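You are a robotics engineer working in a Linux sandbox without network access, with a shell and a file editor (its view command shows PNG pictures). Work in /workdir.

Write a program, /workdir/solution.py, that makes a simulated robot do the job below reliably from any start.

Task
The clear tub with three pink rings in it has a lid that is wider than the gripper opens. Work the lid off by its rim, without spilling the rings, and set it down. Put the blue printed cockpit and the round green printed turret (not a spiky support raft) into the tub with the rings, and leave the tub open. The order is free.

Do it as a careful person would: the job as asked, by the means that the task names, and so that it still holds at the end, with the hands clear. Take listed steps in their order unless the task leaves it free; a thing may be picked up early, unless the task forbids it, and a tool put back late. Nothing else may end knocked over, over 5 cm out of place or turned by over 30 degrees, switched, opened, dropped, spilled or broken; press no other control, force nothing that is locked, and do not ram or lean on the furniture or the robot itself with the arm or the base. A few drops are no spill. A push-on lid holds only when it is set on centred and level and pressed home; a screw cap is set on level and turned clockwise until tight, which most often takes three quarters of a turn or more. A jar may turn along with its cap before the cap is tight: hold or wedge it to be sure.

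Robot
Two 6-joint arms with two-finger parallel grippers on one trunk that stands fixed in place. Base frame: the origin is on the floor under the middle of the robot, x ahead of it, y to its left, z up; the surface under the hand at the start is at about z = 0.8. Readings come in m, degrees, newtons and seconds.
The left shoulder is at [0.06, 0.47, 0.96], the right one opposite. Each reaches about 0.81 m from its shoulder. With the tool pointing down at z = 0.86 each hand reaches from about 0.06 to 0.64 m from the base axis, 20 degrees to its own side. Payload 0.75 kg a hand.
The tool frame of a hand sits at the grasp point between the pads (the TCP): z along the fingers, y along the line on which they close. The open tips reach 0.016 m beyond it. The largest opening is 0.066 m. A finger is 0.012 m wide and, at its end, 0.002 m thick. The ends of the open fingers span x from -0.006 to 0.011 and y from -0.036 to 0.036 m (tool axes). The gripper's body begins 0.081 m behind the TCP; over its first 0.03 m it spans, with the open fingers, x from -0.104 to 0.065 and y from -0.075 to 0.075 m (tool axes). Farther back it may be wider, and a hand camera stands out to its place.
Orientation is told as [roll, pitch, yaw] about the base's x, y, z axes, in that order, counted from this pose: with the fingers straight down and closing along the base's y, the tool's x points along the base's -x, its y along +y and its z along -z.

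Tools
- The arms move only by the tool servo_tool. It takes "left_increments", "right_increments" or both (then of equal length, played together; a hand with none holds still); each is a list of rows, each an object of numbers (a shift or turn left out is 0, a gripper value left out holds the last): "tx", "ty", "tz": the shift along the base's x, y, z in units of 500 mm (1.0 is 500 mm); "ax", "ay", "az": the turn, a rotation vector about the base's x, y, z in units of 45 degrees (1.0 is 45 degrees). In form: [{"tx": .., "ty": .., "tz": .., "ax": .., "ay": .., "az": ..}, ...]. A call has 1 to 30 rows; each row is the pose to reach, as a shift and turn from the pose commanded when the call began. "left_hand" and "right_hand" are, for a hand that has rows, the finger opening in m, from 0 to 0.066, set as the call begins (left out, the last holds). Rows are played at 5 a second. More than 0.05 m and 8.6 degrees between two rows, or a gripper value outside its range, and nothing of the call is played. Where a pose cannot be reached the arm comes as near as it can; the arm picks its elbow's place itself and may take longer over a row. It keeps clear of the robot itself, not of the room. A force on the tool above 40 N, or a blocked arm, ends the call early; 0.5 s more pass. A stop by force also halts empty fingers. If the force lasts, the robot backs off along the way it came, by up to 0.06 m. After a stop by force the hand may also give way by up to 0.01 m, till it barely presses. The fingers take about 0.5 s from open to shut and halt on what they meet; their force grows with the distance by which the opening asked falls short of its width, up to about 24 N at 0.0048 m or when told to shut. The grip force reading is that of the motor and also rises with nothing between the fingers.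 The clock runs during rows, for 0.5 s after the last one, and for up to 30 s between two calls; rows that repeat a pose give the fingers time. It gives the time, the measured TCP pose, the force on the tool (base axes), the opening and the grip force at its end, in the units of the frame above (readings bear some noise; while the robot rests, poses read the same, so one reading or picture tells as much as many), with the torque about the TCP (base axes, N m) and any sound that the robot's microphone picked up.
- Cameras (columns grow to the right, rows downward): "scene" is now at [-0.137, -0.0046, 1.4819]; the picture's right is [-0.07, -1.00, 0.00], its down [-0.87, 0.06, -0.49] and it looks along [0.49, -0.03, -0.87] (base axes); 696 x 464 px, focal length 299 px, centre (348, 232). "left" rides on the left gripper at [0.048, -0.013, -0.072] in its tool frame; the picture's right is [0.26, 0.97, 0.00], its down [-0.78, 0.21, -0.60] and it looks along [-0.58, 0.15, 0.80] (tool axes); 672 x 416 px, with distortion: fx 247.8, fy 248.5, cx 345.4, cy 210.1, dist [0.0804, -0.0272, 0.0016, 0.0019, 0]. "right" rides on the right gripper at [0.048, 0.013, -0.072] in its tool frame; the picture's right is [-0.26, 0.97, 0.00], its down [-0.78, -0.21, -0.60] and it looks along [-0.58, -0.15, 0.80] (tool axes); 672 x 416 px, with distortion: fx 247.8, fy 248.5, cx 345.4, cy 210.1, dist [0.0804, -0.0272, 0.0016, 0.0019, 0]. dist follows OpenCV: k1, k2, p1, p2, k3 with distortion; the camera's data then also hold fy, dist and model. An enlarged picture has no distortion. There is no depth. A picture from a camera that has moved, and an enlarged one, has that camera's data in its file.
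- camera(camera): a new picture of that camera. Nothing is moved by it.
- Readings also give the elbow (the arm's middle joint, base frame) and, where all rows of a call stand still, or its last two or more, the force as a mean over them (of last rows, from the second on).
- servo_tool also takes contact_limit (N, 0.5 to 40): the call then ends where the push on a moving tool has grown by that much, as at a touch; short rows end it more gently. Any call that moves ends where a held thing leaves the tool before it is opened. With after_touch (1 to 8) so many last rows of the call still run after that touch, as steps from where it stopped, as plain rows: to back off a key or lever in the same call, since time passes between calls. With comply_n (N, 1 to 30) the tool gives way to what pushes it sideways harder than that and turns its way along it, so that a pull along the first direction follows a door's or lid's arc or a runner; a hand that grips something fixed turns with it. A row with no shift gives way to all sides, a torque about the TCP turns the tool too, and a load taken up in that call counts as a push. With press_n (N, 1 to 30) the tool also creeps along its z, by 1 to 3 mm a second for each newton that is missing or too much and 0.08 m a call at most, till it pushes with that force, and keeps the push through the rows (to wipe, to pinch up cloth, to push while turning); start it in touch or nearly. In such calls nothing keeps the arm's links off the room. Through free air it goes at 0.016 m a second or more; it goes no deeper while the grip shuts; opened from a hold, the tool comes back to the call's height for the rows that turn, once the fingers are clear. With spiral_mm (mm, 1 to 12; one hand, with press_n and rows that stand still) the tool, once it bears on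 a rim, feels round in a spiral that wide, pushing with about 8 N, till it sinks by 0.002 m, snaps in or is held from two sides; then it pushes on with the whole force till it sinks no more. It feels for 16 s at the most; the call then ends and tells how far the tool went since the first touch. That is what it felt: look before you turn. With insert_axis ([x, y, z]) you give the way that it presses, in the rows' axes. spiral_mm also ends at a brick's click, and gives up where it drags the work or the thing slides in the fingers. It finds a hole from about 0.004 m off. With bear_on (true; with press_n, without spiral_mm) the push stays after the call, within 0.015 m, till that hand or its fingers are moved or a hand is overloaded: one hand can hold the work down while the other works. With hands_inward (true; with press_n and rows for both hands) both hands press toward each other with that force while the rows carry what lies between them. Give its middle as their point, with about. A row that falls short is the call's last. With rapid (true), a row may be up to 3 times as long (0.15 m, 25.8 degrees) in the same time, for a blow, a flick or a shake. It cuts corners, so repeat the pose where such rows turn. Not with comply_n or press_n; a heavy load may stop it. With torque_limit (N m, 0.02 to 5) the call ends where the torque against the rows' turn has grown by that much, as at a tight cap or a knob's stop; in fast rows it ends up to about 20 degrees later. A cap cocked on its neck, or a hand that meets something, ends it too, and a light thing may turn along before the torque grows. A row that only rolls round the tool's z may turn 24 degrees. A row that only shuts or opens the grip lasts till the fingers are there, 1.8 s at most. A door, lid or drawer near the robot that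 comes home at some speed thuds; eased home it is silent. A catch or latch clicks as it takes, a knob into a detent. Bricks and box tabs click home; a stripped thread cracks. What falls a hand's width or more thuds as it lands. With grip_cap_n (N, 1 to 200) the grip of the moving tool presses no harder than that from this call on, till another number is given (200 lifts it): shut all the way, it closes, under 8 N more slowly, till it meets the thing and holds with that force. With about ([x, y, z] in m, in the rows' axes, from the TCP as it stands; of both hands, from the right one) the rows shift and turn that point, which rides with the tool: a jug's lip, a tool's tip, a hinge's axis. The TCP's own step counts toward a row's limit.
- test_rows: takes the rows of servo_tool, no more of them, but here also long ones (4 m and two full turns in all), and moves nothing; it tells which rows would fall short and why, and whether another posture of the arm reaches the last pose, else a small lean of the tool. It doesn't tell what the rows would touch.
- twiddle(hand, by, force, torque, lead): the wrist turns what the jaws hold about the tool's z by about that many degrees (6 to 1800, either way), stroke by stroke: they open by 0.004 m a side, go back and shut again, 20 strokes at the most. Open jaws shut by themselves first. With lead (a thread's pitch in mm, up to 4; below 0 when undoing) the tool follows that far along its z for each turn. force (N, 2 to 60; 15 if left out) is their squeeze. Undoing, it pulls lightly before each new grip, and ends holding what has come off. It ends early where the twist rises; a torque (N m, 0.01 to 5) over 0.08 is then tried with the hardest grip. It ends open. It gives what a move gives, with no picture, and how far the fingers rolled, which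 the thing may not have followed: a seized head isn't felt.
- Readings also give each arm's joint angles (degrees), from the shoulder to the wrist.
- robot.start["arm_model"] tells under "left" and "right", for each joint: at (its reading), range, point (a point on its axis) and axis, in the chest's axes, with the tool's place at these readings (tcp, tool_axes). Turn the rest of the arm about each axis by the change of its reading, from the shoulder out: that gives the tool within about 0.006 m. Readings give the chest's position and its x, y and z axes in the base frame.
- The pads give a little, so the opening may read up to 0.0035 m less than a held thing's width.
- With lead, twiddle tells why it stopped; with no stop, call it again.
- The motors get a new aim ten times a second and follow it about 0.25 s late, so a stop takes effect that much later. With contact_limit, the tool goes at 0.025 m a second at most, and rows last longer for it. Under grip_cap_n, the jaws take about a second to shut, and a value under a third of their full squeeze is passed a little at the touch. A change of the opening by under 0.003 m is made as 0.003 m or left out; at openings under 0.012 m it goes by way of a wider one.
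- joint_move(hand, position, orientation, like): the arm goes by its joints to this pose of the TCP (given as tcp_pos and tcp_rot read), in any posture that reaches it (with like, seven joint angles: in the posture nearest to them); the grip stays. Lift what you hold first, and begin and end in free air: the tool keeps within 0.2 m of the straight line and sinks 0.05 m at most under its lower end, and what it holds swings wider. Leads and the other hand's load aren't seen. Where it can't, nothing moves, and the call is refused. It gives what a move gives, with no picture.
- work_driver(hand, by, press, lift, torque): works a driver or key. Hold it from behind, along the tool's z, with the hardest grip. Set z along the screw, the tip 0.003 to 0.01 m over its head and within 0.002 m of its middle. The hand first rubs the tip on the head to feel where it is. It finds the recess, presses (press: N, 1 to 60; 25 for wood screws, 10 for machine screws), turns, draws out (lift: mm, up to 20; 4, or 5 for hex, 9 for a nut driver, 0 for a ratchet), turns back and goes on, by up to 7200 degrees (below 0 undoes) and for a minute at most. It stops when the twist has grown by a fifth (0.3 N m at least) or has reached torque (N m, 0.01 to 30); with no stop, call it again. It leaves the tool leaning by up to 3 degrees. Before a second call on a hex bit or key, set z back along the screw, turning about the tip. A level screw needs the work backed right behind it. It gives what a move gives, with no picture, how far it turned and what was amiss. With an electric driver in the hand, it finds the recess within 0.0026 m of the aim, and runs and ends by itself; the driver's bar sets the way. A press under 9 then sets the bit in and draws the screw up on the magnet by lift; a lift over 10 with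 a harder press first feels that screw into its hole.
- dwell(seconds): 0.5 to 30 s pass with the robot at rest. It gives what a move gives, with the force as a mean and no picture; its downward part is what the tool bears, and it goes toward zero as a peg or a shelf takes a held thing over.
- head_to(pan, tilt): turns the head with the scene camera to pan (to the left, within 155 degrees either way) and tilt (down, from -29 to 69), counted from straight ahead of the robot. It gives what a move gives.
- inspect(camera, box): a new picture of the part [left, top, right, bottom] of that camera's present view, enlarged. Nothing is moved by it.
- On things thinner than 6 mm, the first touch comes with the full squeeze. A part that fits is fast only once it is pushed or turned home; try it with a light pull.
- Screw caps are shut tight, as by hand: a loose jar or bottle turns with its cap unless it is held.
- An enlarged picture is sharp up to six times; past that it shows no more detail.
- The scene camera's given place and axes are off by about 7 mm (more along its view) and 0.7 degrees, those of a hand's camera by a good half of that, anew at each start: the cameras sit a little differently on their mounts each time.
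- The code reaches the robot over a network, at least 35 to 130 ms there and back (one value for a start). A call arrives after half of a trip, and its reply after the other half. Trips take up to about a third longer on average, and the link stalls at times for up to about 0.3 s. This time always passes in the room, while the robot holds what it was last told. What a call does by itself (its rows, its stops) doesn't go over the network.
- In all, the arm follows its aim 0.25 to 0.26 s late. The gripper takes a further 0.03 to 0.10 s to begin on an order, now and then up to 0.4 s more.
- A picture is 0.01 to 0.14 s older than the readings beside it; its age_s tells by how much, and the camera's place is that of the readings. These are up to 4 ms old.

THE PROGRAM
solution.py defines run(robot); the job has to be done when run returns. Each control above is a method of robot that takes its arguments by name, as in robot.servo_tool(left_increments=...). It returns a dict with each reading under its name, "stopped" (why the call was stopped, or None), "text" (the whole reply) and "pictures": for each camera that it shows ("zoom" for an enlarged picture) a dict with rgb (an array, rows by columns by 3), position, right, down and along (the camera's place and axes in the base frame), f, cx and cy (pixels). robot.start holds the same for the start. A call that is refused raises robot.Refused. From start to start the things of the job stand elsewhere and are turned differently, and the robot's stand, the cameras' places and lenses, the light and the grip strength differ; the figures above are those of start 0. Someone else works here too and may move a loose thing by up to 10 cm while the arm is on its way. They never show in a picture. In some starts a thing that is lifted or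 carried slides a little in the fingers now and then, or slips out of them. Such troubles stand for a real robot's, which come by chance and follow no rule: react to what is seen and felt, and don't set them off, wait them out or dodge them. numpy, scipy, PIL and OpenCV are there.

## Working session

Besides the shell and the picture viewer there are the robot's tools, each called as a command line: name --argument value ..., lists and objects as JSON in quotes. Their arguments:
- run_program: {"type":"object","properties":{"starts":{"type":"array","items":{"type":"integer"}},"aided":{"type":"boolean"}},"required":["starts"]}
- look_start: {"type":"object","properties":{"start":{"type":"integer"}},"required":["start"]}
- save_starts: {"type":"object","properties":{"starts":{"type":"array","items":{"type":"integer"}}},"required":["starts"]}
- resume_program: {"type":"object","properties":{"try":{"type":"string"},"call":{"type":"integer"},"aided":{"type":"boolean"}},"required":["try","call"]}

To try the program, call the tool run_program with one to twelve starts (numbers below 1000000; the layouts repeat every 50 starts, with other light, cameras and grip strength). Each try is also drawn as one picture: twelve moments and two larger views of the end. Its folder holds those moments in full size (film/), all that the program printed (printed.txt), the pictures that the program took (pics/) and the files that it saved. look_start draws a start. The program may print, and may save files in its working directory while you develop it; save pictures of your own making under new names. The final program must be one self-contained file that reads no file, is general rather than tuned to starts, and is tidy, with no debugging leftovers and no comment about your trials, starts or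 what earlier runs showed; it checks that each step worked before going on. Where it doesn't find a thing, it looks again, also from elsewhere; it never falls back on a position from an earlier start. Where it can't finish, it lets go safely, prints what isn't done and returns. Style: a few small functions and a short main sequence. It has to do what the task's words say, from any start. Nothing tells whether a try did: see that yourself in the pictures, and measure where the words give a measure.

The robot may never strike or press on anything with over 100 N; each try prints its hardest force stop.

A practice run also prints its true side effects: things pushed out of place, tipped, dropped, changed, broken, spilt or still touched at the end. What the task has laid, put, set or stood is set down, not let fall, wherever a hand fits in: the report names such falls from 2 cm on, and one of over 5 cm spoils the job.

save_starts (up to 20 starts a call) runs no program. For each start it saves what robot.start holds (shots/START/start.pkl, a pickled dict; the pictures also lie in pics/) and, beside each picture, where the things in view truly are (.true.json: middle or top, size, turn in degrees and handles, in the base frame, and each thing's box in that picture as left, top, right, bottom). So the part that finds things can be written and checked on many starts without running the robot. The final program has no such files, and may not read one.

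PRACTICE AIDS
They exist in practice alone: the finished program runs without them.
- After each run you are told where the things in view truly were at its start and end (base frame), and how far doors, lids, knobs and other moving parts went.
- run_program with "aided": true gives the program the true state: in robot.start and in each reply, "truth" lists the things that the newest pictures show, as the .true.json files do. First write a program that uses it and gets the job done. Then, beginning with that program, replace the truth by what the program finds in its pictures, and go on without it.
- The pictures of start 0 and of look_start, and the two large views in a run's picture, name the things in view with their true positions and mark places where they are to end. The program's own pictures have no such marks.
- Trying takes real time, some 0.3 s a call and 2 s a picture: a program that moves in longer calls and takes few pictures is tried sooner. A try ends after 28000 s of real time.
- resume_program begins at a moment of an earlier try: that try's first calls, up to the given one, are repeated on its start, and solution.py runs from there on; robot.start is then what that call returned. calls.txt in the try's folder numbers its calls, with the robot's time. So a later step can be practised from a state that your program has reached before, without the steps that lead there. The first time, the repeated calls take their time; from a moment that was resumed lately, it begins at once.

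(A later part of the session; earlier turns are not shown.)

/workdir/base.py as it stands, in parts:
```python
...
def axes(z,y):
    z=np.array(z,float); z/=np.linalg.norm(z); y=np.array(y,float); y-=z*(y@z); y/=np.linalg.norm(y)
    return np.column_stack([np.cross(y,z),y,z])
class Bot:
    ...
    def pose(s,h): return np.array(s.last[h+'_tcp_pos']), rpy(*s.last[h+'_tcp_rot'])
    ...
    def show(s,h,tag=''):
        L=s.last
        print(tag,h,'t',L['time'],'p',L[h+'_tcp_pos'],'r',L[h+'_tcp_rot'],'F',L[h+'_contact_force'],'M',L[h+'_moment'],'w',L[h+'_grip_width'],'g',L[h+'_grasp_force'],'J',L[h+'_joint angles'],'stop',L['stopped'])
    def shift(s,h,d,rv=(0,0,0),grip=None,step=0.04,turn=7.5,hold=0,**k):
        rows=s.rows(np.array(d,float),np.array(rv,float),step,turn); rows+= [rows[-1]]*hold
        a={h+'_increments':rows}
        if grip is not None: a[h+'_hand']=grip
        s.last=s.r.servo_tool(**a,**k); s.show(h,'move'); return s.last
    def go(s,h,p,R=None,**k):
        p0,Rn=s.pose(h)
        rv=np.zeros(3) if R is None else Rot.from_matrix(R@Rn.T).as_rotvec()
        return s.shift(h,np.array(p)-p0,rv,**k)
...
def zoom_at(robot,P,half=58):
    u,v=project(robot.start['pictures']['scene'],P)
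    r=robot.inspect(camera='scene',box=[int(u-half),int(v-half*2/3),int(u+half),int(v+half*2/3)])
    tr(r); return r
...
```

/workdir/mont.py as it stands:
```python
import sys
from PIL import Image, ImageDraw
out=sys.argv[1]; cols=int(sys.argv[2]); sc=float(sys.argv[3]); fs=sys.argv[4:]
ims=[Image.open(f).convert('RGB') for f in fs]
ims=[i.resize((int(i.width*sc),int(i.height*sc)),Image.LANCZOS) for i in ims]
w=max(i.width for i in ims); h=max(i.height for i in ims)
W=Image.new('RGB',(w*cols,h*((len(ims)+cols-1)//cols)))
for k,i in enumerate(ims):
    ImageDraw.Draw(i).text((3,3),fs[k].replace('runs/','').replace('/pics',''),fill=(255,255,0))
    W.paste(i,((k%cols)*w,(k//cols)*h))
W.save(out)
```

run_program --starts '[0]' --aided true

```text
start 0: the program ran to its end; ended at 21 s after 22 calls; force stops 0; side effects: print tub was pushed out of place; print tub/cap is still touched; picture: runs/005_start0/film.png
truly, at the start (base frame, m): print tub middle [0.33, -0.1, 0.836], turned -90.0 degrees; printed cockpit middle [0.375, 0.044, 0.812], turned -170.0 degrees; printed turret middle [0.401, 0.211, 0.814], turned -140.0 degrees; print tub lid middle [0.33, -0.1, 0.87], turned -90.0 degrees; printed collar middle [0.293, -0.101, 0.825], turned -91.0 degrees; printed collar middle [0.293, -0.153, 0.825], turned -91.0 degrees; printed collar middle [0.294, -0.049, 0.825], turned -91.0 degrees; cockpit print middle [0.59, 0.07, 0.918], turned -90.0 degrees; turret print middle [0.59, 0.132, 0.921], turned -90.0 degrees; support raft middle [0.485, 0.205, 0.81], turned -110.0 degrees; loaded build plate middle [0.59, 0.1, 0.856], turned -90.0 degrees; support raft middle [0.485, -0.325, 0.812], turned -50.0 degrees; plastic scraper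 middle [0.548, -0.06, 0.803], turned -15.0 degrees; printed hull middle [0.55, -0.23, 0.815], turned -90.0 degrees; printed cockpit middle [0.57, 0.31, 0.814], turned -70.0 degrees
truly, at the end (base frame, m): print tub middle [0.332, -0.11, 0.854], turned -90.0 degrees; printed cockpit middle [0.375, 0.044, 0.812], turned -170.0 degrees; printed turret middle [0.401, 0.211, 0.814], turned -140.0 degrees; printed collar middle [0.294, -0.164, 0.855], turned -91.0 degrees; printed collar middle [0.297, -0.062, 0.832], turned -92.0 degrees; print tub lid middle [0.332, -0.102, 0.887], turned -90.0 degrees; printed collar middle [0.296, -0.113, 0.843], turned -92.0 degrees; support raft middle [0.485, -0.325, 0.812], turned -50.0 degrees; plastic scraper middle [0.548, -0.06, 0.803], turned -15.0 degrees; printed hull middle [0.55, -0.23, 0.815], turned -90.0 degrees; cockpit print middle [0.59, 0.07, 0.918], turned -90.0 degrees; support raft middle [0.485, 0.205, 0.81], turned -110.0 degrees; loaded build plate middle [0.59, 0.1, 0.856], turned -90.0 degrees; turret print middle [0.59, 0.132, 0.921], turned -90.0 degrees; masking tape middle [0.49, -0.475, 0.809], turned -90.0 degrees; beaker middle [0.59, -0.4, 0.845], turned -90.0 degrees
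 14.5, 52.0, 49.0] stop None
      print tub [0.332, -0.103, 0.841] yaw -90.0 tilt 3 [0.799, 0.882]
      print tub lid [0.332, -0.101, 0.875] yaw -90.0 tilt 3 [0.863, 0.886]
move right t 18.6 p [0.3296, -0.2101, 0.9016] r [69.5, 2.1, -0.2] F [-2.1, 0.4, -11.1] M [0.32, 0.24, -0.12] w 0.0127 g 23.6 J [15.0, 15.1, 0.0, 135.9, 92.2, 65.2, -56.7] stop None
 left t 18.6 p [0.3327, -0.0108, 0.8955] r [-21.8, -0.8, -0.1] F [3.0, -2.3, 18.5] M [0.41, 0.37, -0.2] w 0.0 g 19.2 J [56.4, 31.3, 0.0, 79.1, 14.4, 51.7, 48.9] stop None
      print tub [0.332, -0.105, 0.845] yaw -91.0 tilt 6 [0.799, 0.892]
      print tub lid [0.332, -0.101, 0.879] yaw -91.0 tilt 7 [0.862, 0.896]
move right t 19.7 p [0.3296, -0.2101, 0.911] r [69.6, 2.1, -0.3] F [-0.8, 1.3, -10.2] M [0.36, 0.21, -0.13] w 0.0121 g 24.0 J [15.0, 13.3, 0.0, 135.9, 91.4, 65.2, -54.7] stop None
 left t 19.7 p [0.3331, -0.0116, 0.8944] r [-22.1, -0.9, 0.0] F [3.7, -3.8, 17.3] M [0.4, 0.24, -0.17] w 0.0 g 18.3 J [56.4, 31.4, 0.0, 79.1, 14.6, 51.3, 48.9] stop None
      print tub [0.332, -0.107, 0.85] yaw -91.0 tilt 10 [0.798, 0.901]
      print tub lid [0.332, -0.102, 0.883] yaw -91.0 tilt 10 [0.86, 0.905]
move right t 20.9 p [0.3295, -0.2099, 0.9204] r [69.5, 2.2, -0.2] F [-2.2, 1.9, -11.5] M [0.29, 0.19, -0.14] w 0.0115 g 23.5 J [15.0, 11.6, 0.0, 135.6, 90.4, 65.2, -52.3] stop None
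 left t 20.9 p [0.3328, -0.0125, 0.8935] r [-22.3, -1.0, 0.1] F [5.6, -7.1, 17.0] M [0.35, 0.22, -0.15] w 0.0 g 18.8 J [56.4, 31.5, 0.0, 79.3, 14.7, 50.8, 48.8] stop None
      print tub [0.332, -0.11, 0.854] yaw -90.0 tilt 13 [0.798, 0.91]
      print tub lid [0.332, -0.102, 0.887] yaw -90.0 tilt 13 [0.859, 0.915]
time: 20.9
left_tcp_pos: [0.3328, -0.0125, 0.8935]
left_tcp_rot: [-22.3, -1.0, 0.1]
left_contact_force: [5.6, -7.1, 17.0]
left_still pressing with: 15
left_moment: [0.35, 0.22, -0.15]
left_grip_width: 0.0
left_grasp_force: 18.8
left_joint angles: [56.4, 31.5, 0.0, 79.3, 14.7, 50.8, 48.8]
left_elbow: [0.1751, 0.297, 1.1851]
right_tcp_pos: [0.3295, -0.2099, 0.9204]
right_tcp_rot: [69.5, 2.2, -0.2]
right_contact_force: [-2.2, 1.9, -11.5]
right_moment: [0.29, 0.19, -0.14]
right_grip_width: 0.0115
right_grasp_force: 23.5
right_joint angles: [15.0, 11.6, 0.0, 135.6, 90.4, 65.2, -52.3]
right_elbow: [0.1739, -0.4391, 1.2419]
right joints allow a turn about the tool's z of: [220.0, -120.0]
chest position: [0.0, 0.0001, 0.96]
chest axes: [[1.0, 0.0, 0.0001], [0.0, 1.0, -0.0001], [-0.0001, 0.0001, 1.0]]
head pan, tilt: [-3.8, 60.5]
```

```bash
cd /workdir; cat $(ls -d runs/*|tail -1)/printed.txt | cut -c1-200 | grep -v "^left_\|^right_\|^chest\|^head"
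```

```text
move left t 1.4 p [0.3299, 0.0111, 0.9972] r [-20.1, -0.3, -0.1] F [2.8, -2.7, 5.7] M [0.31, 0.13, -0.05] w 0.0 g 19.0 J [55.4, 23.7, 0.0, 71.3, 11.9, 68.5, 52.5] stop None
move right t 4.0 p [0.3282, -0.2849, 1.0146] r [70.1, -0.2, -0.5] F [2.7, 0.5, 4.7] M [-0.25, -0.03, -0.15] w 0.04 g 0.0 J [-0.6, -6.0, 0.0, 133.3, 73.9, 78.1, -35.9] stop None
move right t 5.4 p [0.3306, -0.2488, 0.8992] r [70.6, -0.1, 0.0] F [5.1, -1.0, 5.3] M [0.22, 0.03, 0.26] w 0.04 g 0.1 J [6.9, 15.5, 0.0, 137.7, 87.0, 69.7, -61.6] stop None
move right t 6.3 p [0.3301, -0.2472, 0.8932] r [70.4, 0.3, -0.1] F [0.1, -1.8, 5.0] M [0.32, 0.01, 0.2] w 0.04 g 0.1 J [7.3, 16.5, 0.0, 137.8, 87.6, 69.3, -62.4] stop None
move right t 7.8 p [0.3268, -0.2116, 0.8782] r [69.8, 0.8, 0.1] F [-10.0, -4.5, 5.8] M [0.22, 0.06, 0.25] w 0.04 g 0.1 J [14.9, 19.7, 0.0, 136.7, 94.8, 65.7, -64.0] stop None
move right t 8.6 p [0.3294, -0.2101, 0.879] r [69.8, 0.4, 0.1] F [-7.2, -3.5, 1.8] M [0.27, 0.06, 0.17] w 0.04 g 0.0 J [15.0, 19.8, 0.0, 136.2, 94.9, 65.6, -64.1] stop None
move right t 10.4 p [0.3297, -0.2085, 0.8811] r [70.2, 0.2, 0.1] F [-6.2, -3.0, 3.1] M [0.6, 0.3, 0.27] w 0.0143 g 23.7 J [15.2, 19.7, 0.0, 136.1, 95.2, 65.9, -64.1] stop None
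move left t 11.4 p [0.3289, -0.0067, 0.9266] r [-20.3, -0.3, 0.3] F [3.6, -3.3, 5.9] M [0.34, 0.14, -0.06] w 0.0 g 18.2 J [56.7, 29.2, 0.0, 76.0, 12.7, 58.1, 51.7] stop None
move left t 12.2 p [0.3286, -0.0085, 0.9095] r [-20.2, 0.0, -0.2] F [2.1, -4.8, 5.8] M [0.38, 0.14, -0.07] w 0.0 g 18.6 J [56.7, 30.6, 0.0, 77.1, 13.4, 56.0, 50.5] stop None
      print tub [0.33, -0.1, 0.836] yaw -90.0 tilt 0 [0.8, 0.872]
      print tub lid [0.33, -0.1, 0.87] yaw -90.0 tilt 0 [0.864, 0.876]
move left t 15.1 p [0.3307, -0.0101, 0.8963] r [-21.4, -0.5, -0.2] F [4.2, -3.8, 19.0] M [0.6, 0.46, -0.27] w 0.0 g 19.6 J [56.5, 31.2, 0.0, 78.9, 14.4, 52.4, 49.1] stop None
time: 15.1
left joints allow a turn about the tool's z of: [220.0, -120.0]
      print tub [0.331, -0.1, 0.836] yaw -90.0 tilt 0 [0.8, 0.872]
      print tub lid [0.331, -0.1, 0.87] yaw -90.0 tilt 0 [0.864, 0.875]
move right t 16.3 p [0.3299, -0.2099, 0.882] r [69.5, 1.9, -0.3] F [-1.3, -1.5, -9.8] M [0.51, 0.19, -0.02] w 0.0139 g 23.6 J [15.1, 19.1, 0.0, 136.0, 94.2, 65.4, -61.3] stop None
 left t 16.3 p [0.3312, -0.0108, 0.8966] r [-21.7, -0.6, -0.1] F [4.3, -3.9, 17.9] M [0.42, 0.39, -0.15] w 0.0 g 18.7 J [56.5, 31.2, 0.0, 79.0, 14.5, 52.1, 49.1] stop None
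      print tub [0.331, -0.101, 0.836] yaw -90.0 tilt 0 [0.8, 0.873]
      print tub lid [0.331, -0.101, 0.87] yaw -90.0 tilt 0 [0.864, 0.876]
move right t 17.5 p [0.3303, -0.2097, 0.8918] r [69.5, 1.9, -0.4] F [5.2, 1.7, -12.0] M [0.51, 0.23, -0.05] w 0.0133 g 23.8 J [15.1, 17.1, 0.0, 135.9, 93.3, 65.2, -59.1] stop None
 left t 17.5 p [0.3319, -0.0102, 0.896] r [-21.7, -0.7, -0.1] F [2.5, -1.2, 18.6] M [0.28, 0.38, -0.14] w 0.0 g 18.5 J [56.4, 31.2, 0.0, 79.0, 14.5, 52.0, 49.0] stop None
      print tub [0.332, -0.103, 0.841] yaw -90.0 tilt 3 [0.799, 0.882]
      print tub lid [0.332, -0.101, 0.875] yaw -90.0 tilt 3 [0.863, 0.886]
move right t 18.6 p [0.3296, -0.2101, 0.9016] r [69.5, 2.1, -0.2] F [-2.1, 0.4, -11.1] M [0.32, 0.24, -0.12] w 0.0127 g 23.6 J [15.0, 15.1, 0.0, 135.9, 92.2, 65.2, -56.7] stop None
 left t 18.6 p [0.3327, -0.0108, 0.8955] r [-21.8, -0.8, -0.1] F [3.0, -2.3, 18.5] M [0.41, 0.37, -0.2] w 0.0 g 19.2 J [56.4, 31.3, 0.0, 79.1, 14.4, 51.7, 48.9] stop None
      print tub [0.332, -0.105, 0.845] yaw -91.0 tilt 6 [0.799, 0.892]
      print tub lid [0.332, -0.101, 0.879] yaw -91.0 tilt 7 [0.862, 0.896]
move right t 19.7 p [0.3296, -0.2101, 0.911] r [69.6, 2.1, -0.3] F [-0.8, 1.3, -10.2] M [0.36, 0.21, -0.13] w 0.0121 g 24.0 J [15.0, 13.3, 0.0, 135.9, 91.4, 65.2, -54.7] stop None
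 left t 19.7 p [0.3331, -0.0116, 0.8944] r [-22.1, -0.9, 0.0] F [3.7, -3.8, 17.3] M [0.4, 0.24, -0.17] w 0.0 g 18.3 J [56.4, 31.4, 0.0, 79.1, 14.6, 51.3, 48.9] stop None
      print tub [0.332, -0.107, 0.85] yaw -91.0 tilt 10 [0.798, 0.901]
      print tub lid [0.332, -0.102, 0.883] yaw -91.0 tilt 10 [0.86, 0.905]
move right t 20.9 p [0.3295, -0.2099, 0.9204] r [69.5, 2.2, -0.2] F [-2.2, 1.9, -11.5] M [0.29, 0.19, -0.14] w 0.0115 g 23.5 J [15.0, 11.6, 0.0, 135.6, 90.4, 65.2, -52.3] stop None
 left t 20.9 p [0.3328, -0.0125, 0.8935] r [-22.3, -1.0, 0.1] F [5.6, -7.1, 17.0] M [0.35, 0.22, -0.15] w 0.0 g 18.8 J [56.4, 31.5, 0.0, 79.3, 14.7, 50.8, 48.8] stop None
      print tub [0.332, -0.11, 0.854] yaw -90.0 tilt 13 [0.798, 0.91]
      print tub lid [0.332, -0.102, 0.887] yaw -90.0 tilt 13 [0.859, 0.915]
time: 20.9
right joints allow a turn about the tool's z of: [220.0, -120.0]
```

```bash
cd /workdir; cat > e4.py <<'E'
def run(robot):
    b=Bot(robot)
    tub=[np.array(t['centre']) for t in robot.start['truth'] if t['name']=='print tub'][0]
    b.go('right',[0.3,-0.35,1.05])
    th=np.radians(40); d=np.array([1,-1,0])/2**.5
    z=d*np.cos(th)+[0,0,-np.sin(th)]
    R=axes(z,[1,1,0])
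    C=np.array([tub[0]-0.072,tub[1]+0.0895,0.835])
    G=C+0.026*d-0.016*z+[0,0,0.006]
    b.go('left',G-0.06*z+[0,0,0.10],R,grip=0.066)
    b.go('left',G-0.05*d,R); b.go('left',G-0.05*d,R)
    zoom_at(robot,G); robot.camera(camera='left')
    b.go('left',G,R,step=0.01); b.go('left',G,R,step=0.01)
    zoom_at(robot,G); robot.camera(camera='left')
    b.shift('left',[0,0,0],grip=0.0,hold=4)
    zoom_at(robot,G); robot.camera(camera='left')
    b.last=robot.dwell(seconds=5); b.show('left')
    zoom_at(robot,G)
    b.shift('left',[0,0,0.025],step=0.005)
    zoom_at(robot,G); robot.camera(camera='left')
    b.last=robot.dwell(seconds=5); b.show('left')
    zoom_at(robot,G)
E
cat base.py e4.py > solution.py
cat > last.sh <<'E'
cat $(ls -d /workdir/runs/*|tail -${1:-1}|head -1)/printed.txt | cut -c1-${2:-200} | grep -v "^left_\|^right_\|^chest\|^head\|joints allow"
E
chmod +x last.sh
```

```text
(no output)
```

run_program --starts '[3]' --aided true

```text
start 3: the program ran to its end; ended at 24 s after 20 calls; force stops 0; side effects: none; picture: runs/006_start3/film.png
truly, at the start (base frame, m): print tub middle [0.33, -0.1, 0.836], turned -90.0 degrees; printed cockpit middle [0.245, 0.162, 0.812], turned -73.0 degrees; printed turret middle [0.466, 0.134, 0.814], turned 128.0 degrees; print tub lid middle [0.33, -0.1, 0.87], turned -90.0 degrees; printed collar middle [0.293, -0.153, 0.825], turned -91.0 degrees; printed collar middle [0.293, -0.101, 0.825], turned -91.0 degrees; printed collar middle [0.294, -0.049, 0.825], turned -91.0 degrees; support raft middle [0.485, -0.325, 0.812], turned -50.0 degrees; printed hull middle [0.55, -0.23, 0.815], turned -90.0 degrees; plastic scraper middle [0.548, -0.059, 0.803], turned -15.0 degrees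; cockpit print middle [0.59, 0.07, 0.918], turned -90.0 degrees; turret print middle [0.59, 0.132, 0.921], turned -90.0 degrees; support raft middle [0.485, 0.205, 0.81], turned -110.0 degrees; loaded build plate middle [0.59, 0.1, 0.856], turned -90.0 degrees; sanding block middle [0.654, -0.12, 0.815], turned -90.0 degrees; beaker middle [0.59, -0.4, 0.845], turned -90.0 degrees
truly, at the end (base frame, m): print tub middle [0.355, -0.131, 0.836], turned -94.0 degrees; printed cockpit middle [0.245, 0.162, 0.812], turned -73.0 degrees; printed turret middle [0.466, 0.134, 0.814], turned 128.0 degrees; printed collar middle [0.318, -0.069, 0.825], turned -95.0 degrees; printed collar middle [0.314, -0.122, 0.825], turned -95.0 degrees; print tub lid middle [0.355, -0.131, 0.87], turned -94.0 degrees; printed collar middle [0.31, -0.175, 0.825], turned -95.0 degrees; plastic scraper middle [0.548, -0.059, 0.803], turned -15.0 degrees; support raft middle [0.485, -0.325, 0.812], turned -50.0 degrees; support raft middle [0.485, 0.205, 0.81], turned -110.0 degrees; masking tape middle [0.49, -0.475, 0.809], turned -90.0 degrees; cockpit print middle [0.59, 0.07, 0.918], turned -90.0 degrees; loaded build plate middle [0.59, 0.1, 0.856], turned -90.0 degrees; printed hull middle [0.55, -0.23, 0.815], turned -90.0 degrees; turret print middle [0.59, 0.132, 0.921], turned -90.0 degrees; beaker middle [0.59, -0.4, 0.845], turned -90.0 degrees
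 -15.8, 0.0, 108.3, 0.2, 88.7, 26.8] stop None
move left t 4.0 p [0.2352, 0.0152, 0.989] r [-0.5, -49.4, -44.5] F [2.9, -8.0, 2.3] M [0.16, 0.01, 0.21] w 0.0659 g 0.1 J [78.9, 5.0, 0.0, 111.6, -54.5, 31.1, 74.1] stop None
move left t 5.3 p [0.2324, 0.0122, 0.8594] r [-1.1, -50.6, -44.9] F [1.8, -3.2, 4.3] M [0.06, 0.34, -0.19] w 0.0659 g 0.0 J [79.3, 21.0, 0.0, 119.8, -103.4, 25.6, 128.0] stop None
move left t 6.1 p [0.2316, 0.0155, 0.8509] r [0.2, -50.2, -45.6] F [1.5, -2.9, 5.9] M [0.07, 0.34, -0.13] w 0.0659 g 0.0 J [79.6, 22.0, 0.0, 120.2, -104.1, 26.5, 129.1] stop None
      print tub [0.33, -0.1, 0.836] yaw -90.0 tilt 0 [0.8, 0.872]
      print tub lid [0.33, -0.1, 0.87] yaw -90.0 tilt 0 [0.864, 0.875]
move left t 8.0 p [0.266, -0.015, 0.8464] r [0.8, -49.9, -45.6] F [-4.7, 12.3, 2.8] M [-0.01, -0.26, 0.16] w 0.0659 g 0.0 J [75.6, 27.3, 0.0, 111.0, -98.7, 23.4, 119.9] stop None
move left t 8.7 p [0.267, -0.0207, 0.8507] r [0.5, -49.7, -45.4] F [-4.8, 12.7, 3.6] M [0.04, -0.29, 0.16] w 0.0659 g 0.0 J [75.5, 27.4, 0.0, 109.5, -95.3, 23.0, 116.3] stop None
      print tub [0.331, -0.101, 0.836] yaw -90.0 tilt 0 [0.8, 0.872]
      print tub lid [0.331, -0.101, 0.87] yaw -90.0 tilt 0 [0.864, 0.875]
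move left t 10.8 p [0.2673, -0.0212, 0.8508] r [0.2, -49.6, -45.1] F [-2.2, 8.8, 5.2] M [-0.06, 0.26, -0.11] w 0.0 g 23.3 J [75.4, 27.4, 0.0, 109.3, -94.7, 22.8, 115.9] stop None
      print tub [0.355, -0.131, 0.836] yaw -94.0 tilt 0 [0.8, 0.872]
      print tub lid [0.355, -0.131, 0.87] yaw -94.0 tilt 0 [0.864, 0.875]
 left t 16.5 p [0.2678, -0.022, 0.8511] r [0.2, -49.7, -45.1] F [-1.9, 5.9, 4.3] M [0.01, 0.19, -0.02] w 0.0 g 23.7 J [75.4, 27.5, 0.0, 109.1, -94.7, 22.9, 115.9] stop None
      print tub [0.355, -0.131, 0.836] yaw -94.0 tilt 0 [0.8, 0.872]
      print tub lid [0.355, -0.131, 0.87] yaw -94.0 tilt 0 [0.864, 0.875]
move left t 18.1 p [0.2669, -0.0171, 0.857] r [1.7, -48.0, -46.2] F [-0.2, 1.1, -8.5] M [-0.06, -0.04, -0.13] w 0.0 g 23.4 J [75.4, 26.1, 0.0, 109.1, -86.5, 22.9, 106.9] stop None
      print tub [0.355, -0.131, 0.836] yaw -94.0 tilt 0 [0.8, 0.872]
      print tub lid [0.355, -0.131, 0.87] yaw -94.0 tilt 0 [0.864, 0.875]
 left t 23.8 p [0.2674, -0.0185, 0.8597] r [1.4, -48.3, -46.0] F [0.8, -1.8, -6.4] M [-0.03, -0.04, -0.08] w 0.0 g 23.1 J [75.4, 25.9, 0.0, 108.8, -86.4, 22.9, 106.9] stop None
      print tub [0.355, -0.131, 0.836] yaw -94.0 tilt 0 [0.8, 0.872]
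      print tub lid [0.355, -0.131, 0.87] yaw -94.0 tilt 0 [0.864, 0.875]
```

```bash
cd /workdir; cd $(ls -d runs/*|tail -1)/pics; python3 /workdir/mont.py /workdir/pics/a.png 2 1 $(ls *zoom.png | sed -n '2p;3p;5p') $(ls *left.png | tail -3)
```

```text
(no output)
```

View /workdir/pics/a.png

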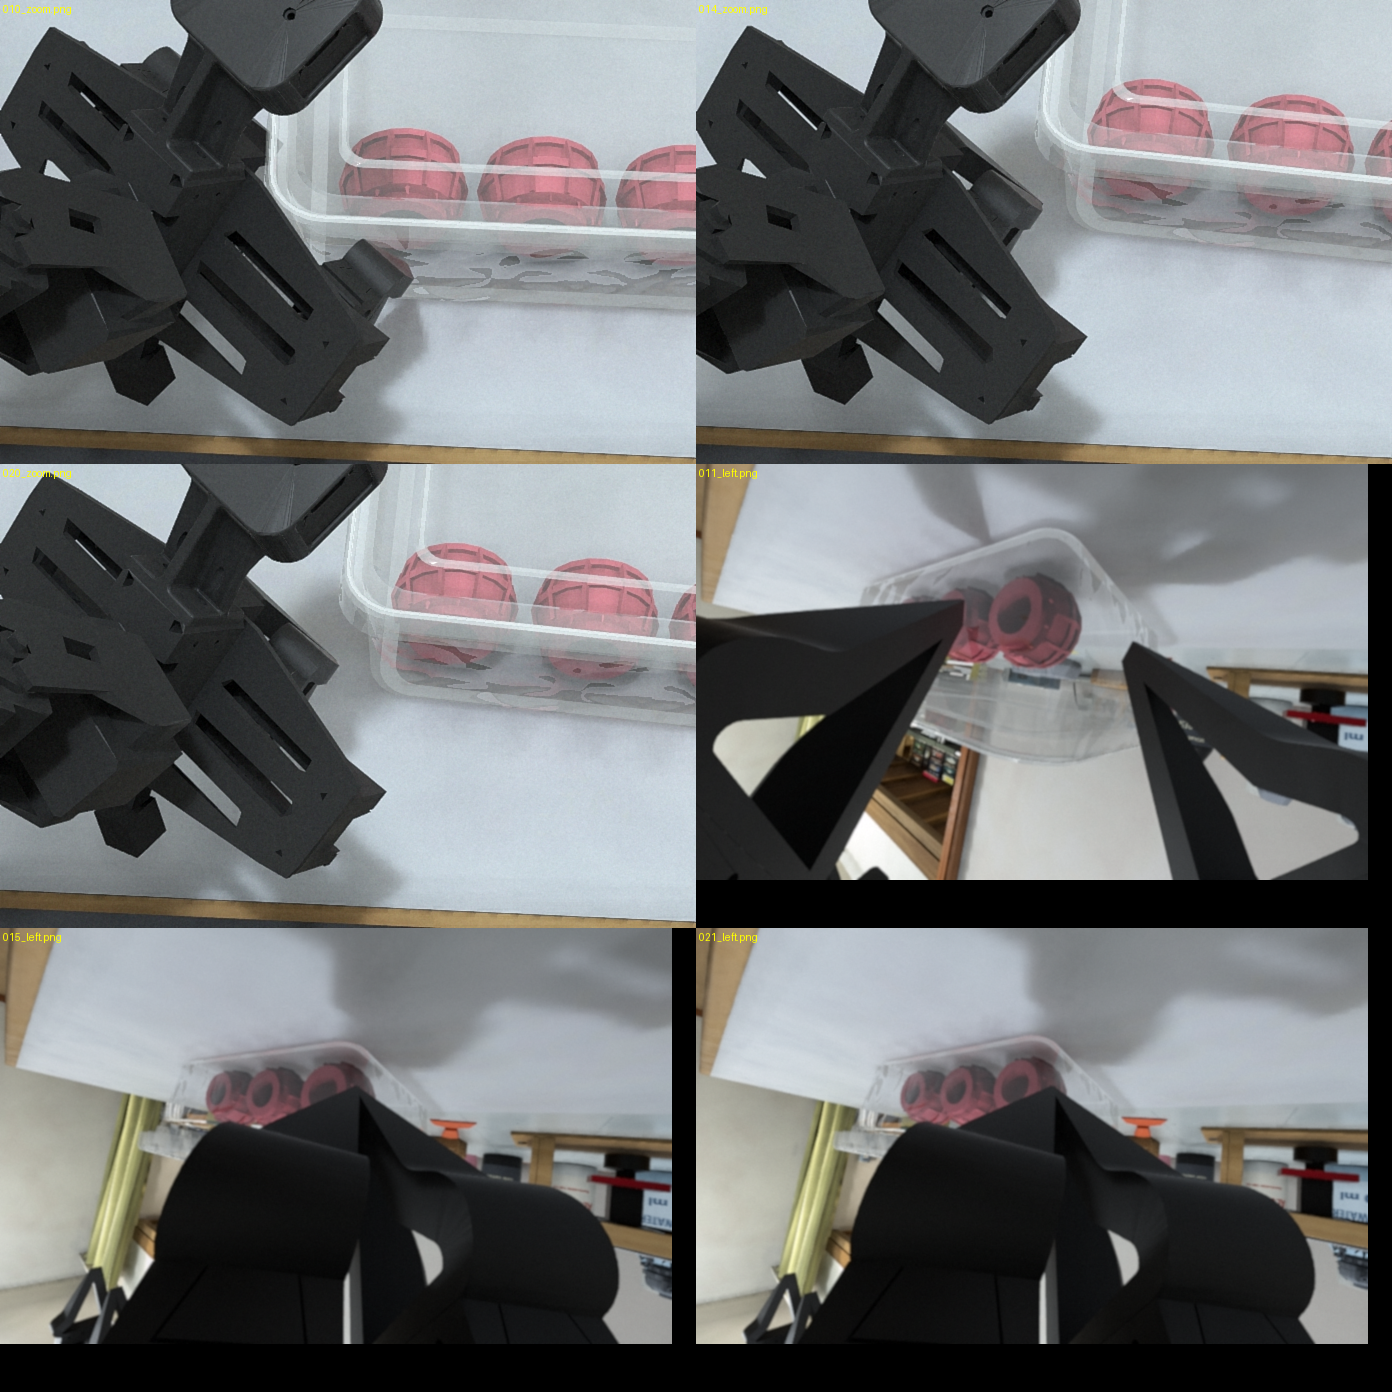

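```bash
cd /workdir; cat >> base.py <<'E'
def both(b,dl,dr,rl=(0,0,0),rr=(0,0,0),n=4,hold=0,**k):
    def mk(d,rv):
        rows=[dict(zip(('tx','ty','tz','ax','ay','az'),map(float,np.r_[np.array(d)/0.5,np.array(rv)/45]*(i+1)/n))) for i in range(n)]
        return rows+[rows[-1]]*hold
    b.last=b.r.servo_tool(left_increments=mk(dl,rl),right_increments=mk(dr,rr),**k); b.show('left'); b.show('right'); extra(b.last); return b.last
def extra(r):
    for l in r['text'].split('\n'):
        if not l.startswith(('left_','right_','chest','head','time')) and 'joints allow' not in l: print('   >>',l)
E
cat > e5.py <<'E'
def run(robot):
    b=Bot(robot)
    tub=[np.array(t['centre']) for t in robot.start['truth'] if t['name']=='print tub'][0]
    th=np.radians(35)
    zl=np.array([0,-np.cos(th),-np.sin(th)]); RL=axes(zl,[1,0,0])
    th=np.radians(30)
    zr=np.array([0,np.cos(th),-np.sin(th)]); RR=axes(zr,[-1,0,0])
    GL=np.array([tub[0],tub[1]+0.092,0.842+0.006])-0.016*zl
    GR=np.array([tub[0]+0.033,tub[1]-0.092,0.842+0.009])-0.016*zr
    b.go('left',GL+[0,0.05,0.12],RL); b.go('right',GR+[0,-0.05,0.12],RR)
    for h,G,R,s in (('left',GL,RL,1),('right',GR,RR,-1)):
        b.go(h,G+[0,0.03*s,0.01],R); b.go(h,G+[0,0.02*s,0],R); b.go(h,G+[0,0.003*s,0],R,step=0.01)
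    zoom_at(robot,tub+[0,0,0.03],80); robot.camera(camera='right'); robot.camera(camera='left')
    for i in range(3):
        both(b,[0,-0.008,0],[0,0.008,0],hold=2)
        zoom_at(robot,tub+[0,0,0.03],80)
    robot.camera(camera='right'); robot.camera(camera='left')
    for i in range(6):
        p,R=b.pose('right')
        A=R@np.array([0,0.034,0.016])
        r=b.shift('right',[0,0,0],rv=[0,-np.radians(5),0],turn=2,about=list(map(float,A))); extra(r)
        zoom_at(robot,tub+[0,-0.05,0.03],58); robot.camera(camera='right')
E
cat base.py e5.py > solution.py
```

```text
(no output)
```

run_program --starts '[3]' --aided true

```text
start 3: the program ran to its end; ended at 26 s after 37 calls; force stops 1, the hardest at 40 N; side effects: print tub is still touched; print tub/cap is still touched; picture: runs/007_start3/film.png
truly, at the start (base frame, m): print tub middle [0.33, -0.1, 0.836], turned -90.0 degrees; printed cockpit middle [0.245, 0.162, 0.812], turned -73.0 degrees; printed turret middle [0.466, 0.134, 0.814], turned 128.0 degrees; print tub lid middle [0.33, -0.1, 0.87], turned -90.0 degrees; printed collar middle [0.293, -0.153, 0.825], turned -91.0 degrees; printed collar middle [0.293, -0.101, 0.825], turned -91.0 degrees; printed collar middle [0.294, -0.049, 0.825], turned -91.0 degrees; support raft middle [0.485, -0.325, 0.812], turned -50.0 degrees; printed hull middle [0.55, -0.23, 0.815], turned -90.0 degrees; plastic scraper middle [0.548, -0.059, 0.803], turned -15.0 degrees; cockpit print middle [0.59, 0.07, 0.918], turned -90.0 degrees; turret print middle [0.59, 0.132, 0.921], turned -90.0 degrees; support raft middle [0.485, 0.205, 0.81], turned -110.0 degrees; loaded build plate middle [0.59, 0.1, 0.856], turned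 -90.0 degrees; sanding block middle [0.654, -0.12, 0.815], turned -90.0 degrees; beaker middle [0.59, -0.4, 0.845], turned -90.0 degrees
truly, at the end (base frame, m): print tub middle [0.339, -0.1, 0.839], turned -91.0 degrees; printed cockpit middle [0.245, 0.162, 0.812], turned -73.0 degrees; printed turret middle [0.466, 0.134, 0.814], turned 128.0 degrees; printed collar middle [0.304, -0.049, 0.826], turned -92.0 degrees; printed collar middle [0.301, -0.153, 0.828], turned -92.0 degrees; print tub lid middle [0.339, -0.099, 0.874], turned -91.0 degrees; printed collar middle [0.303, -0.101, 0.827], turned -92.0 degrees; support raft middle [0.485, -0.325, 0.812], turned -50.0 degrees; printed hull middle [0.55, -0.23, 0.815], turned -90.0 degrees; plastic scraper middle [0.548, -0.059, 0.803], turned -15.0 degrees; cockpit print middle [0.59, 0.07, 0.918], turned -90.0 degrees; loaded build plate middle [0.59, 0.1, 0.856], turned -90.0 degrees; turret print middle [0.59, 0.132, 0.921], turned -90.0 degrees; masking tape middle [0.49, -0.475, 0.809], turned -90.0 degrees; beaker middle [0.59, -0.4, 0.845], turned -90.0 degrees; sanding block middle [0.654, -0.12, 0.815], turned -90.0 degrees
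, -59.4, 96.0] F [7.4, -17.3, 3.1] M [0.23, 0.46, 1.05] w 0.0659 g 0.1 J [16.8, 20.8, 0.0, 130.4, 91.6, 54.0, -151.1] stop None
   >> stops so far: 1, the hardest at 40 N
      print tub [0.338, -0.099, 0.836] yaw -91.0 tilt 0 [0.8, 0.872]
      print tub lid [0.338, -0.099, 0.87] yaw -91.0 tilt 0 [0.864, 0.875]
move right t 20.2 p [0.3654, -0.2098, 0.8558] r [-16.1, -58.4, 102.3] F [10.1, -13.2, -3.7] M [0.17, 0.36, 0.7] w 0.0659 g 0.1 J [17.2, 20.1, 0.0, 132.1, 95.2, 52.6, -157.1] stop None
   >> stops so far: 1, the hardest at 40 N
      print tub [0.338, -0.099, 0.836] yaw -91.0 tilt 0 [0.8, 0.872]
      print tub lid [0.338, -0.099, 0.87] yaw -91.0 tilt 0 [0.864, 0.875]
move right t 21.5 p [0.3647, -0.2105, 0.8564] r [-24.4, -56.7, 108.7] F [13.3, -12.2, -8.4] M [0.18, 0.33, 0.48] w 0.0659 g 0.1 J [18.0, 19.1, 0.0, 134.2, 99.9, 51.0, -164.4] stop None
   >> stops so far: 1, the hardest at 40 N
      print tub [0.338, -0.099, 0.836] yaw -91.0 tilt 0 [0.8, 0.872]
      print tub lid [0.338, -0.099, 0.87] yaw -91.0 tilt 0 [0.864, 0.875]
move right t 22.8 p [0.3636, -0.2116, 0.8564] r [-31.4, -55.2, 114.1] F [12.9, -12.4, -10.8] M [0.2, 0.32, 0.35] w 0.0659 g 0.1 J [18.4, 18.7, 0.0, 136.2, 104.9, 50.8, -171.8] stop None
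   >> heard: pop
   >> stops so far: 1, the hardest at 40 N
      print tub [0.338, -0.099, 0.836] yaw -91.0 tilt 0 [0.8, 0.873]
      print tub lid [0.338, -0.099, 0.87] yaw -91.0 tilt 0 [0.864, 0.877]
move right t 24.1 p [0.3636, -0.2115, 0.8573] r [-33.6, -54.0, 116.0] F [12.1, -11.4, -12.6] M [0.17, 0.31, 0.27] w 0.0659 g 0.2 J [18.7, 18.1, 0.0, 136.6, 106.0, 50.1, -173.9] stop None
   >> right hand out of reach, approached as far as the arm can: row 3 (row 3: joint 6 at its end (1 is at the shoulder); short by 0.002 m and 3.0 degrees)
   >> stops so far: 1, the hardest at 40 N
      print tub [0.338, -0.1, 0.837] yaw -91.0 tilt 1 [0.8, 0.875]
      print tub lid [0.338, -0.099, 0.872] yaw -91.0 tilt 1 [0.865, 0.879]
move right t 25.4 p [0.3641, -0.2116, 0.8614] r [-34.8, -53.2, 117.0] F [12.5, -11.8, -12.4] M [0.32, 0.35, 0.09] w 0.0659 g 0.0 J [18.9, 17.1, 0.0, 136.8, 105.9, 49.4, -174.1] stop None
   >> right hand out of reach, approached as far as the arm can: row 3 (row 3: joint 6 at its end (1 is at the shoulder); short by 0.003 m and 4.0 degrees)
   >> stops so far: 1, the hardest at 40 N
      print tub [0.339, -0.1, 0.839] yaw -91.0 tilt 1 [0.8, 0.878]
      print tub lid [0.339, -0.099, 0.874] yaw -91.0 tilt 2 [0.865, 0.883]
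```

```bash
cd /workdir; ./last.sh | head -40; cd $(ls -d runs/*|tail -1)/pics; python3 /workdir/mont.py /workdir/pics/a.png 2 1 $(ls *zoom.png | sed -n '4p;7p;10p') $(ls *right.png | sed -n '3p;6p;9p')
```

```text
move left t 3.4 p [0.3281, 0.0564, 0.9824] r [-0.8, -55.1, -90.2] F [-1.3, -0.3, 3.6] M [0.16, -0.22, 0.21] w 0.0659 g 0.1 J [42.6, 9.6, 0.0, 110.2, 69.7, 41.0, -96.4] stop None
move right t 6.7 p [0.3591, -0.2565, 0.9816] r [2.1, -60.1, 89.0] F [-11.5, -0.2, 0.4] M [-0.25, -0.12, -0.11] w 0.0659 g 0.1 J [7.6, 1.0, 0.0, 125.4, 68.1, 68.3, -119.3] stop None
move left t 7.9 p [0.3313, 0.0346, 0.8689] r [-0.2, -55.2, -90.2] F [3.6, -0.2, 3.6] M [-0.15, 0.17, -0.28] w 0.0659 g 0.1 J [44.9, 25.5, 0.0, 112.3, 94.1, 35.9, -125.1] stop None
move left t 8.7 p [0.3262, 0.0278, 0.8529] r [-0.7, -54.4, -89.1] F [-7.1, 9.1, 4.2] M [-0.16, 0.14, -0.3] w 0.0659 g 0.1 J [46.4, 27.7, 0.0, 112.0, 97.3, 34.4, -127.4] stop None
move left t 9.8 p [0.3309, 0.0094, 0.8567] r [-0.1, -54.9, -89.8] F [-8.0, 10.0, 5.1] M [-0.18, 0.21, -0.09] w 0.0659 g 0.0 J [47.7, 29.3, 0.0, 108.0, 95.8, 33.6, -124.5] stop None
move right t 11.0 p [0.367, -0.2345, 0.8748] r [-1.2, -60.1, 91.1] F [2.2, -1.2, 5.5] M [0.17, 0.07, 0.24] w 0.0659 g 0.1 J [11.5, 18.1, 0.0, 129.1, 81.8, 59.0, -142.5] stop None
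move right t 11.7 p [0.3637, -0.2274, 0.8585] r [0.0, -60.1, 90.0] F [1.7, -1.8, 5.2] M [0.23, 0.09, 0.24] w 0.0659 g 0.0 J [12.9, 21.0, 0.0, 129.3, 84.6, 58.0, -145.3] stop None
move right t 12.7 p [0.3582, -0.2103, 0.8552] r [1.0, -59.9, 89.3] F [-9.1, -3.6, 6.4] M [0.2, 0.07, 0.32] w 0.0659 g 0.1 J [16.2, 21.5, 0.0, 129.3, 87.2, 56.4, -145.1] stop None
      print tub [0.33, -0.1, 0.836] yaw -90.0 tilt 0 [0.8, 0.872]
      print tub lid [0.33, -0.1, 0.87] yaw -90.0 tilt 0 [0.864, 0.875]
 left t 14.6 p [0.3348, 0.007, 0.8574] r [-0.1, -54.7, -89.3] F [-12.2, 24.5, 7.8] M [-0.24, 0.36, -0.25] w 0.0659 g 0.0 J [47.7, 29.6, 0.0, 107.1, 95.0, 33.1, -123.2] stop None
 right t 14.6 p [0.3603, -0.2086, 0.8551] r [0.9, -59.8, 88.8] F [-7.9, -17.9, 10.1] M [0.24, 0.2, 0.66] w 0.0659 g 0.1 J [16.5, 21.6, 0.0, 129.0, 87.7, 55.9, -144.8] stop None
      print tub [0.333, -0.099, 0.836] yaw -91.0 tilt 0 [0.8, 0.872]
      print tub lid [0.333, -0.099, 0.87] yaw -91.0 tilt 0 [0.864, 0.875]
 left t 15.8 p [0.3373, 0.0067, 0.8571] r [-0.1, -54.5, -89.3] F [-0.4, 1.5, -1.1] M [0.06, -0.02, 0.15] w 0.0659 g 0.1 J [47.5, 29.9, 0.0, 106.6, 94.1, 33.0, -122.4] stop stopped in row 3 (left hand)
 right t 15.8 p [0.3624, -0.2093, 0.8552] r [0.4, -59.7, 89.0] F [4.3, -0.2, 1.2] M [-0.29, -0.02, 0.06] w 0.0659 g 0.1 J [16.4, 21.6, 0.0, 128.9, 87.7, 55.7, -145.0] stop stopped in row 3 (left hand)
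   >> stops so far: 1, the hardest at 40 N
   >> stopped in row 3 (left hand): the force on the tool passed its limit at 40 N (the readings are from after the stop); the commanded pose is now the measured one
      print tub [0.335, -0.099, 0.836] yaw -91.0 tilt 0 [0.8, 0.872]
      print tub lid [0.335, -0.099, 0.87] yaw -91.0 tilt 0 [0.864, 0.875]
 left t 17.6 p [0.3387, 0.0068, 0.8571] r [0.3, -54.1, -89.6] F [-10.1, 25.9, 7.2] M [-0.15, 0.48, -0.61] w 0.0659 g 0.1 J [47.5, 29.9, 0.0, 106.2, 93.1, 32.7, -121.6] stop None
 right t 17.6 p [0.3631, -0.2092, 0.855] r [0.3, -59.6, 88.9] F [-5.2, -18.4, 5.5] M [0.21, 0.28, 0.85] w 0.0659 g 0.0 J [16.4, 21.6, 0.0, 128.9, 88.0, 55.5, -145.0] stop None
   >> stops so far: 1, the hardest at 40 N
      print tub [0.336, -0.099, 0.836] yaw -91.0 tilt 0 [0.8, 0.872]
      print tub lid [0.336, -0.099, 0.87] yaw -91.0 tilt 0 [0.864, 0.875]
move right t 19.0 p [0.3654, -0.2093, 0.856] r [-8.5, -59.4, 96.0] F [7.4, -17.3, 3.1] M [0.23, 0.46, 1.05] w 0.0659 g 0.1 J [16.8, 20.8, 0.0, 130.4, 91.6, 54.0, -151.1] stop None
   >> stops so far: 1, the hardest at 40 N
      print tub [0.338, -0.099, 0.836] yaw -91.0 tilt 0 [0.8, 0.872]
      print tub lid [0.338, -0.099, 0.87] yaw -91.0 tilt 0 [0.864, 0.875]
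move right t 20.2 p [0.3654, -0.2098, 0.8558] r [-16.1, -58.4, 102.3] F [10.1, -13.2, -3.7] M [0.17, 0.36, 0.7] w 0.0659 g 0.1 J [17.2, 20.1, 0.0, 132.1, 95.2, 52.6, -157.1] stop None
   >> stops so far: 1, the hardest at 40 N
      print tub [0.338, -0.099, 0.836] yaw -91.0 tilt 0 [0.8, 0.872]
      print tub lid [0.338, -0.099, 0.87] yaw -91.0 tilt 0 [0.864, 0.875]
move right t 21.5 p [0.3647, -0.2105, 0.8564] r [-24.4, -56.7, 108.7] F [13.3, -12.2, -8.4] M [0.18, 0.33, 0.48] w 0.0659 g 0.1 J [18.0, 19.1, 0.0, 134.2, 99.9, 51.0, -164.4] stop None
   >> stops so far: 1, the hardest at 40 N
      print tub [0.338, -0.099, 0.836] yaw -91.0 tilt 0 [0.8, 0.872]
      print tub lid [0.338, -0.099, 0.87] yaw -91.0 tilt 0 [0.864, 0.875]
move right t 22.8 p [0.3636, -0.2116, 0.8564] r [-31.4, -55.2, 114.1] F [12.9, -12.4, -10.8] M [0.2, 0.32, 0.35] w 0.0659 g 0.1 J [18.4, 18.7, 0.0, 136.2, 104.9, 50.8, -171.8] stop None
   >> heard: pop
   >> stops so far: 1, the hardest at 40 N
```

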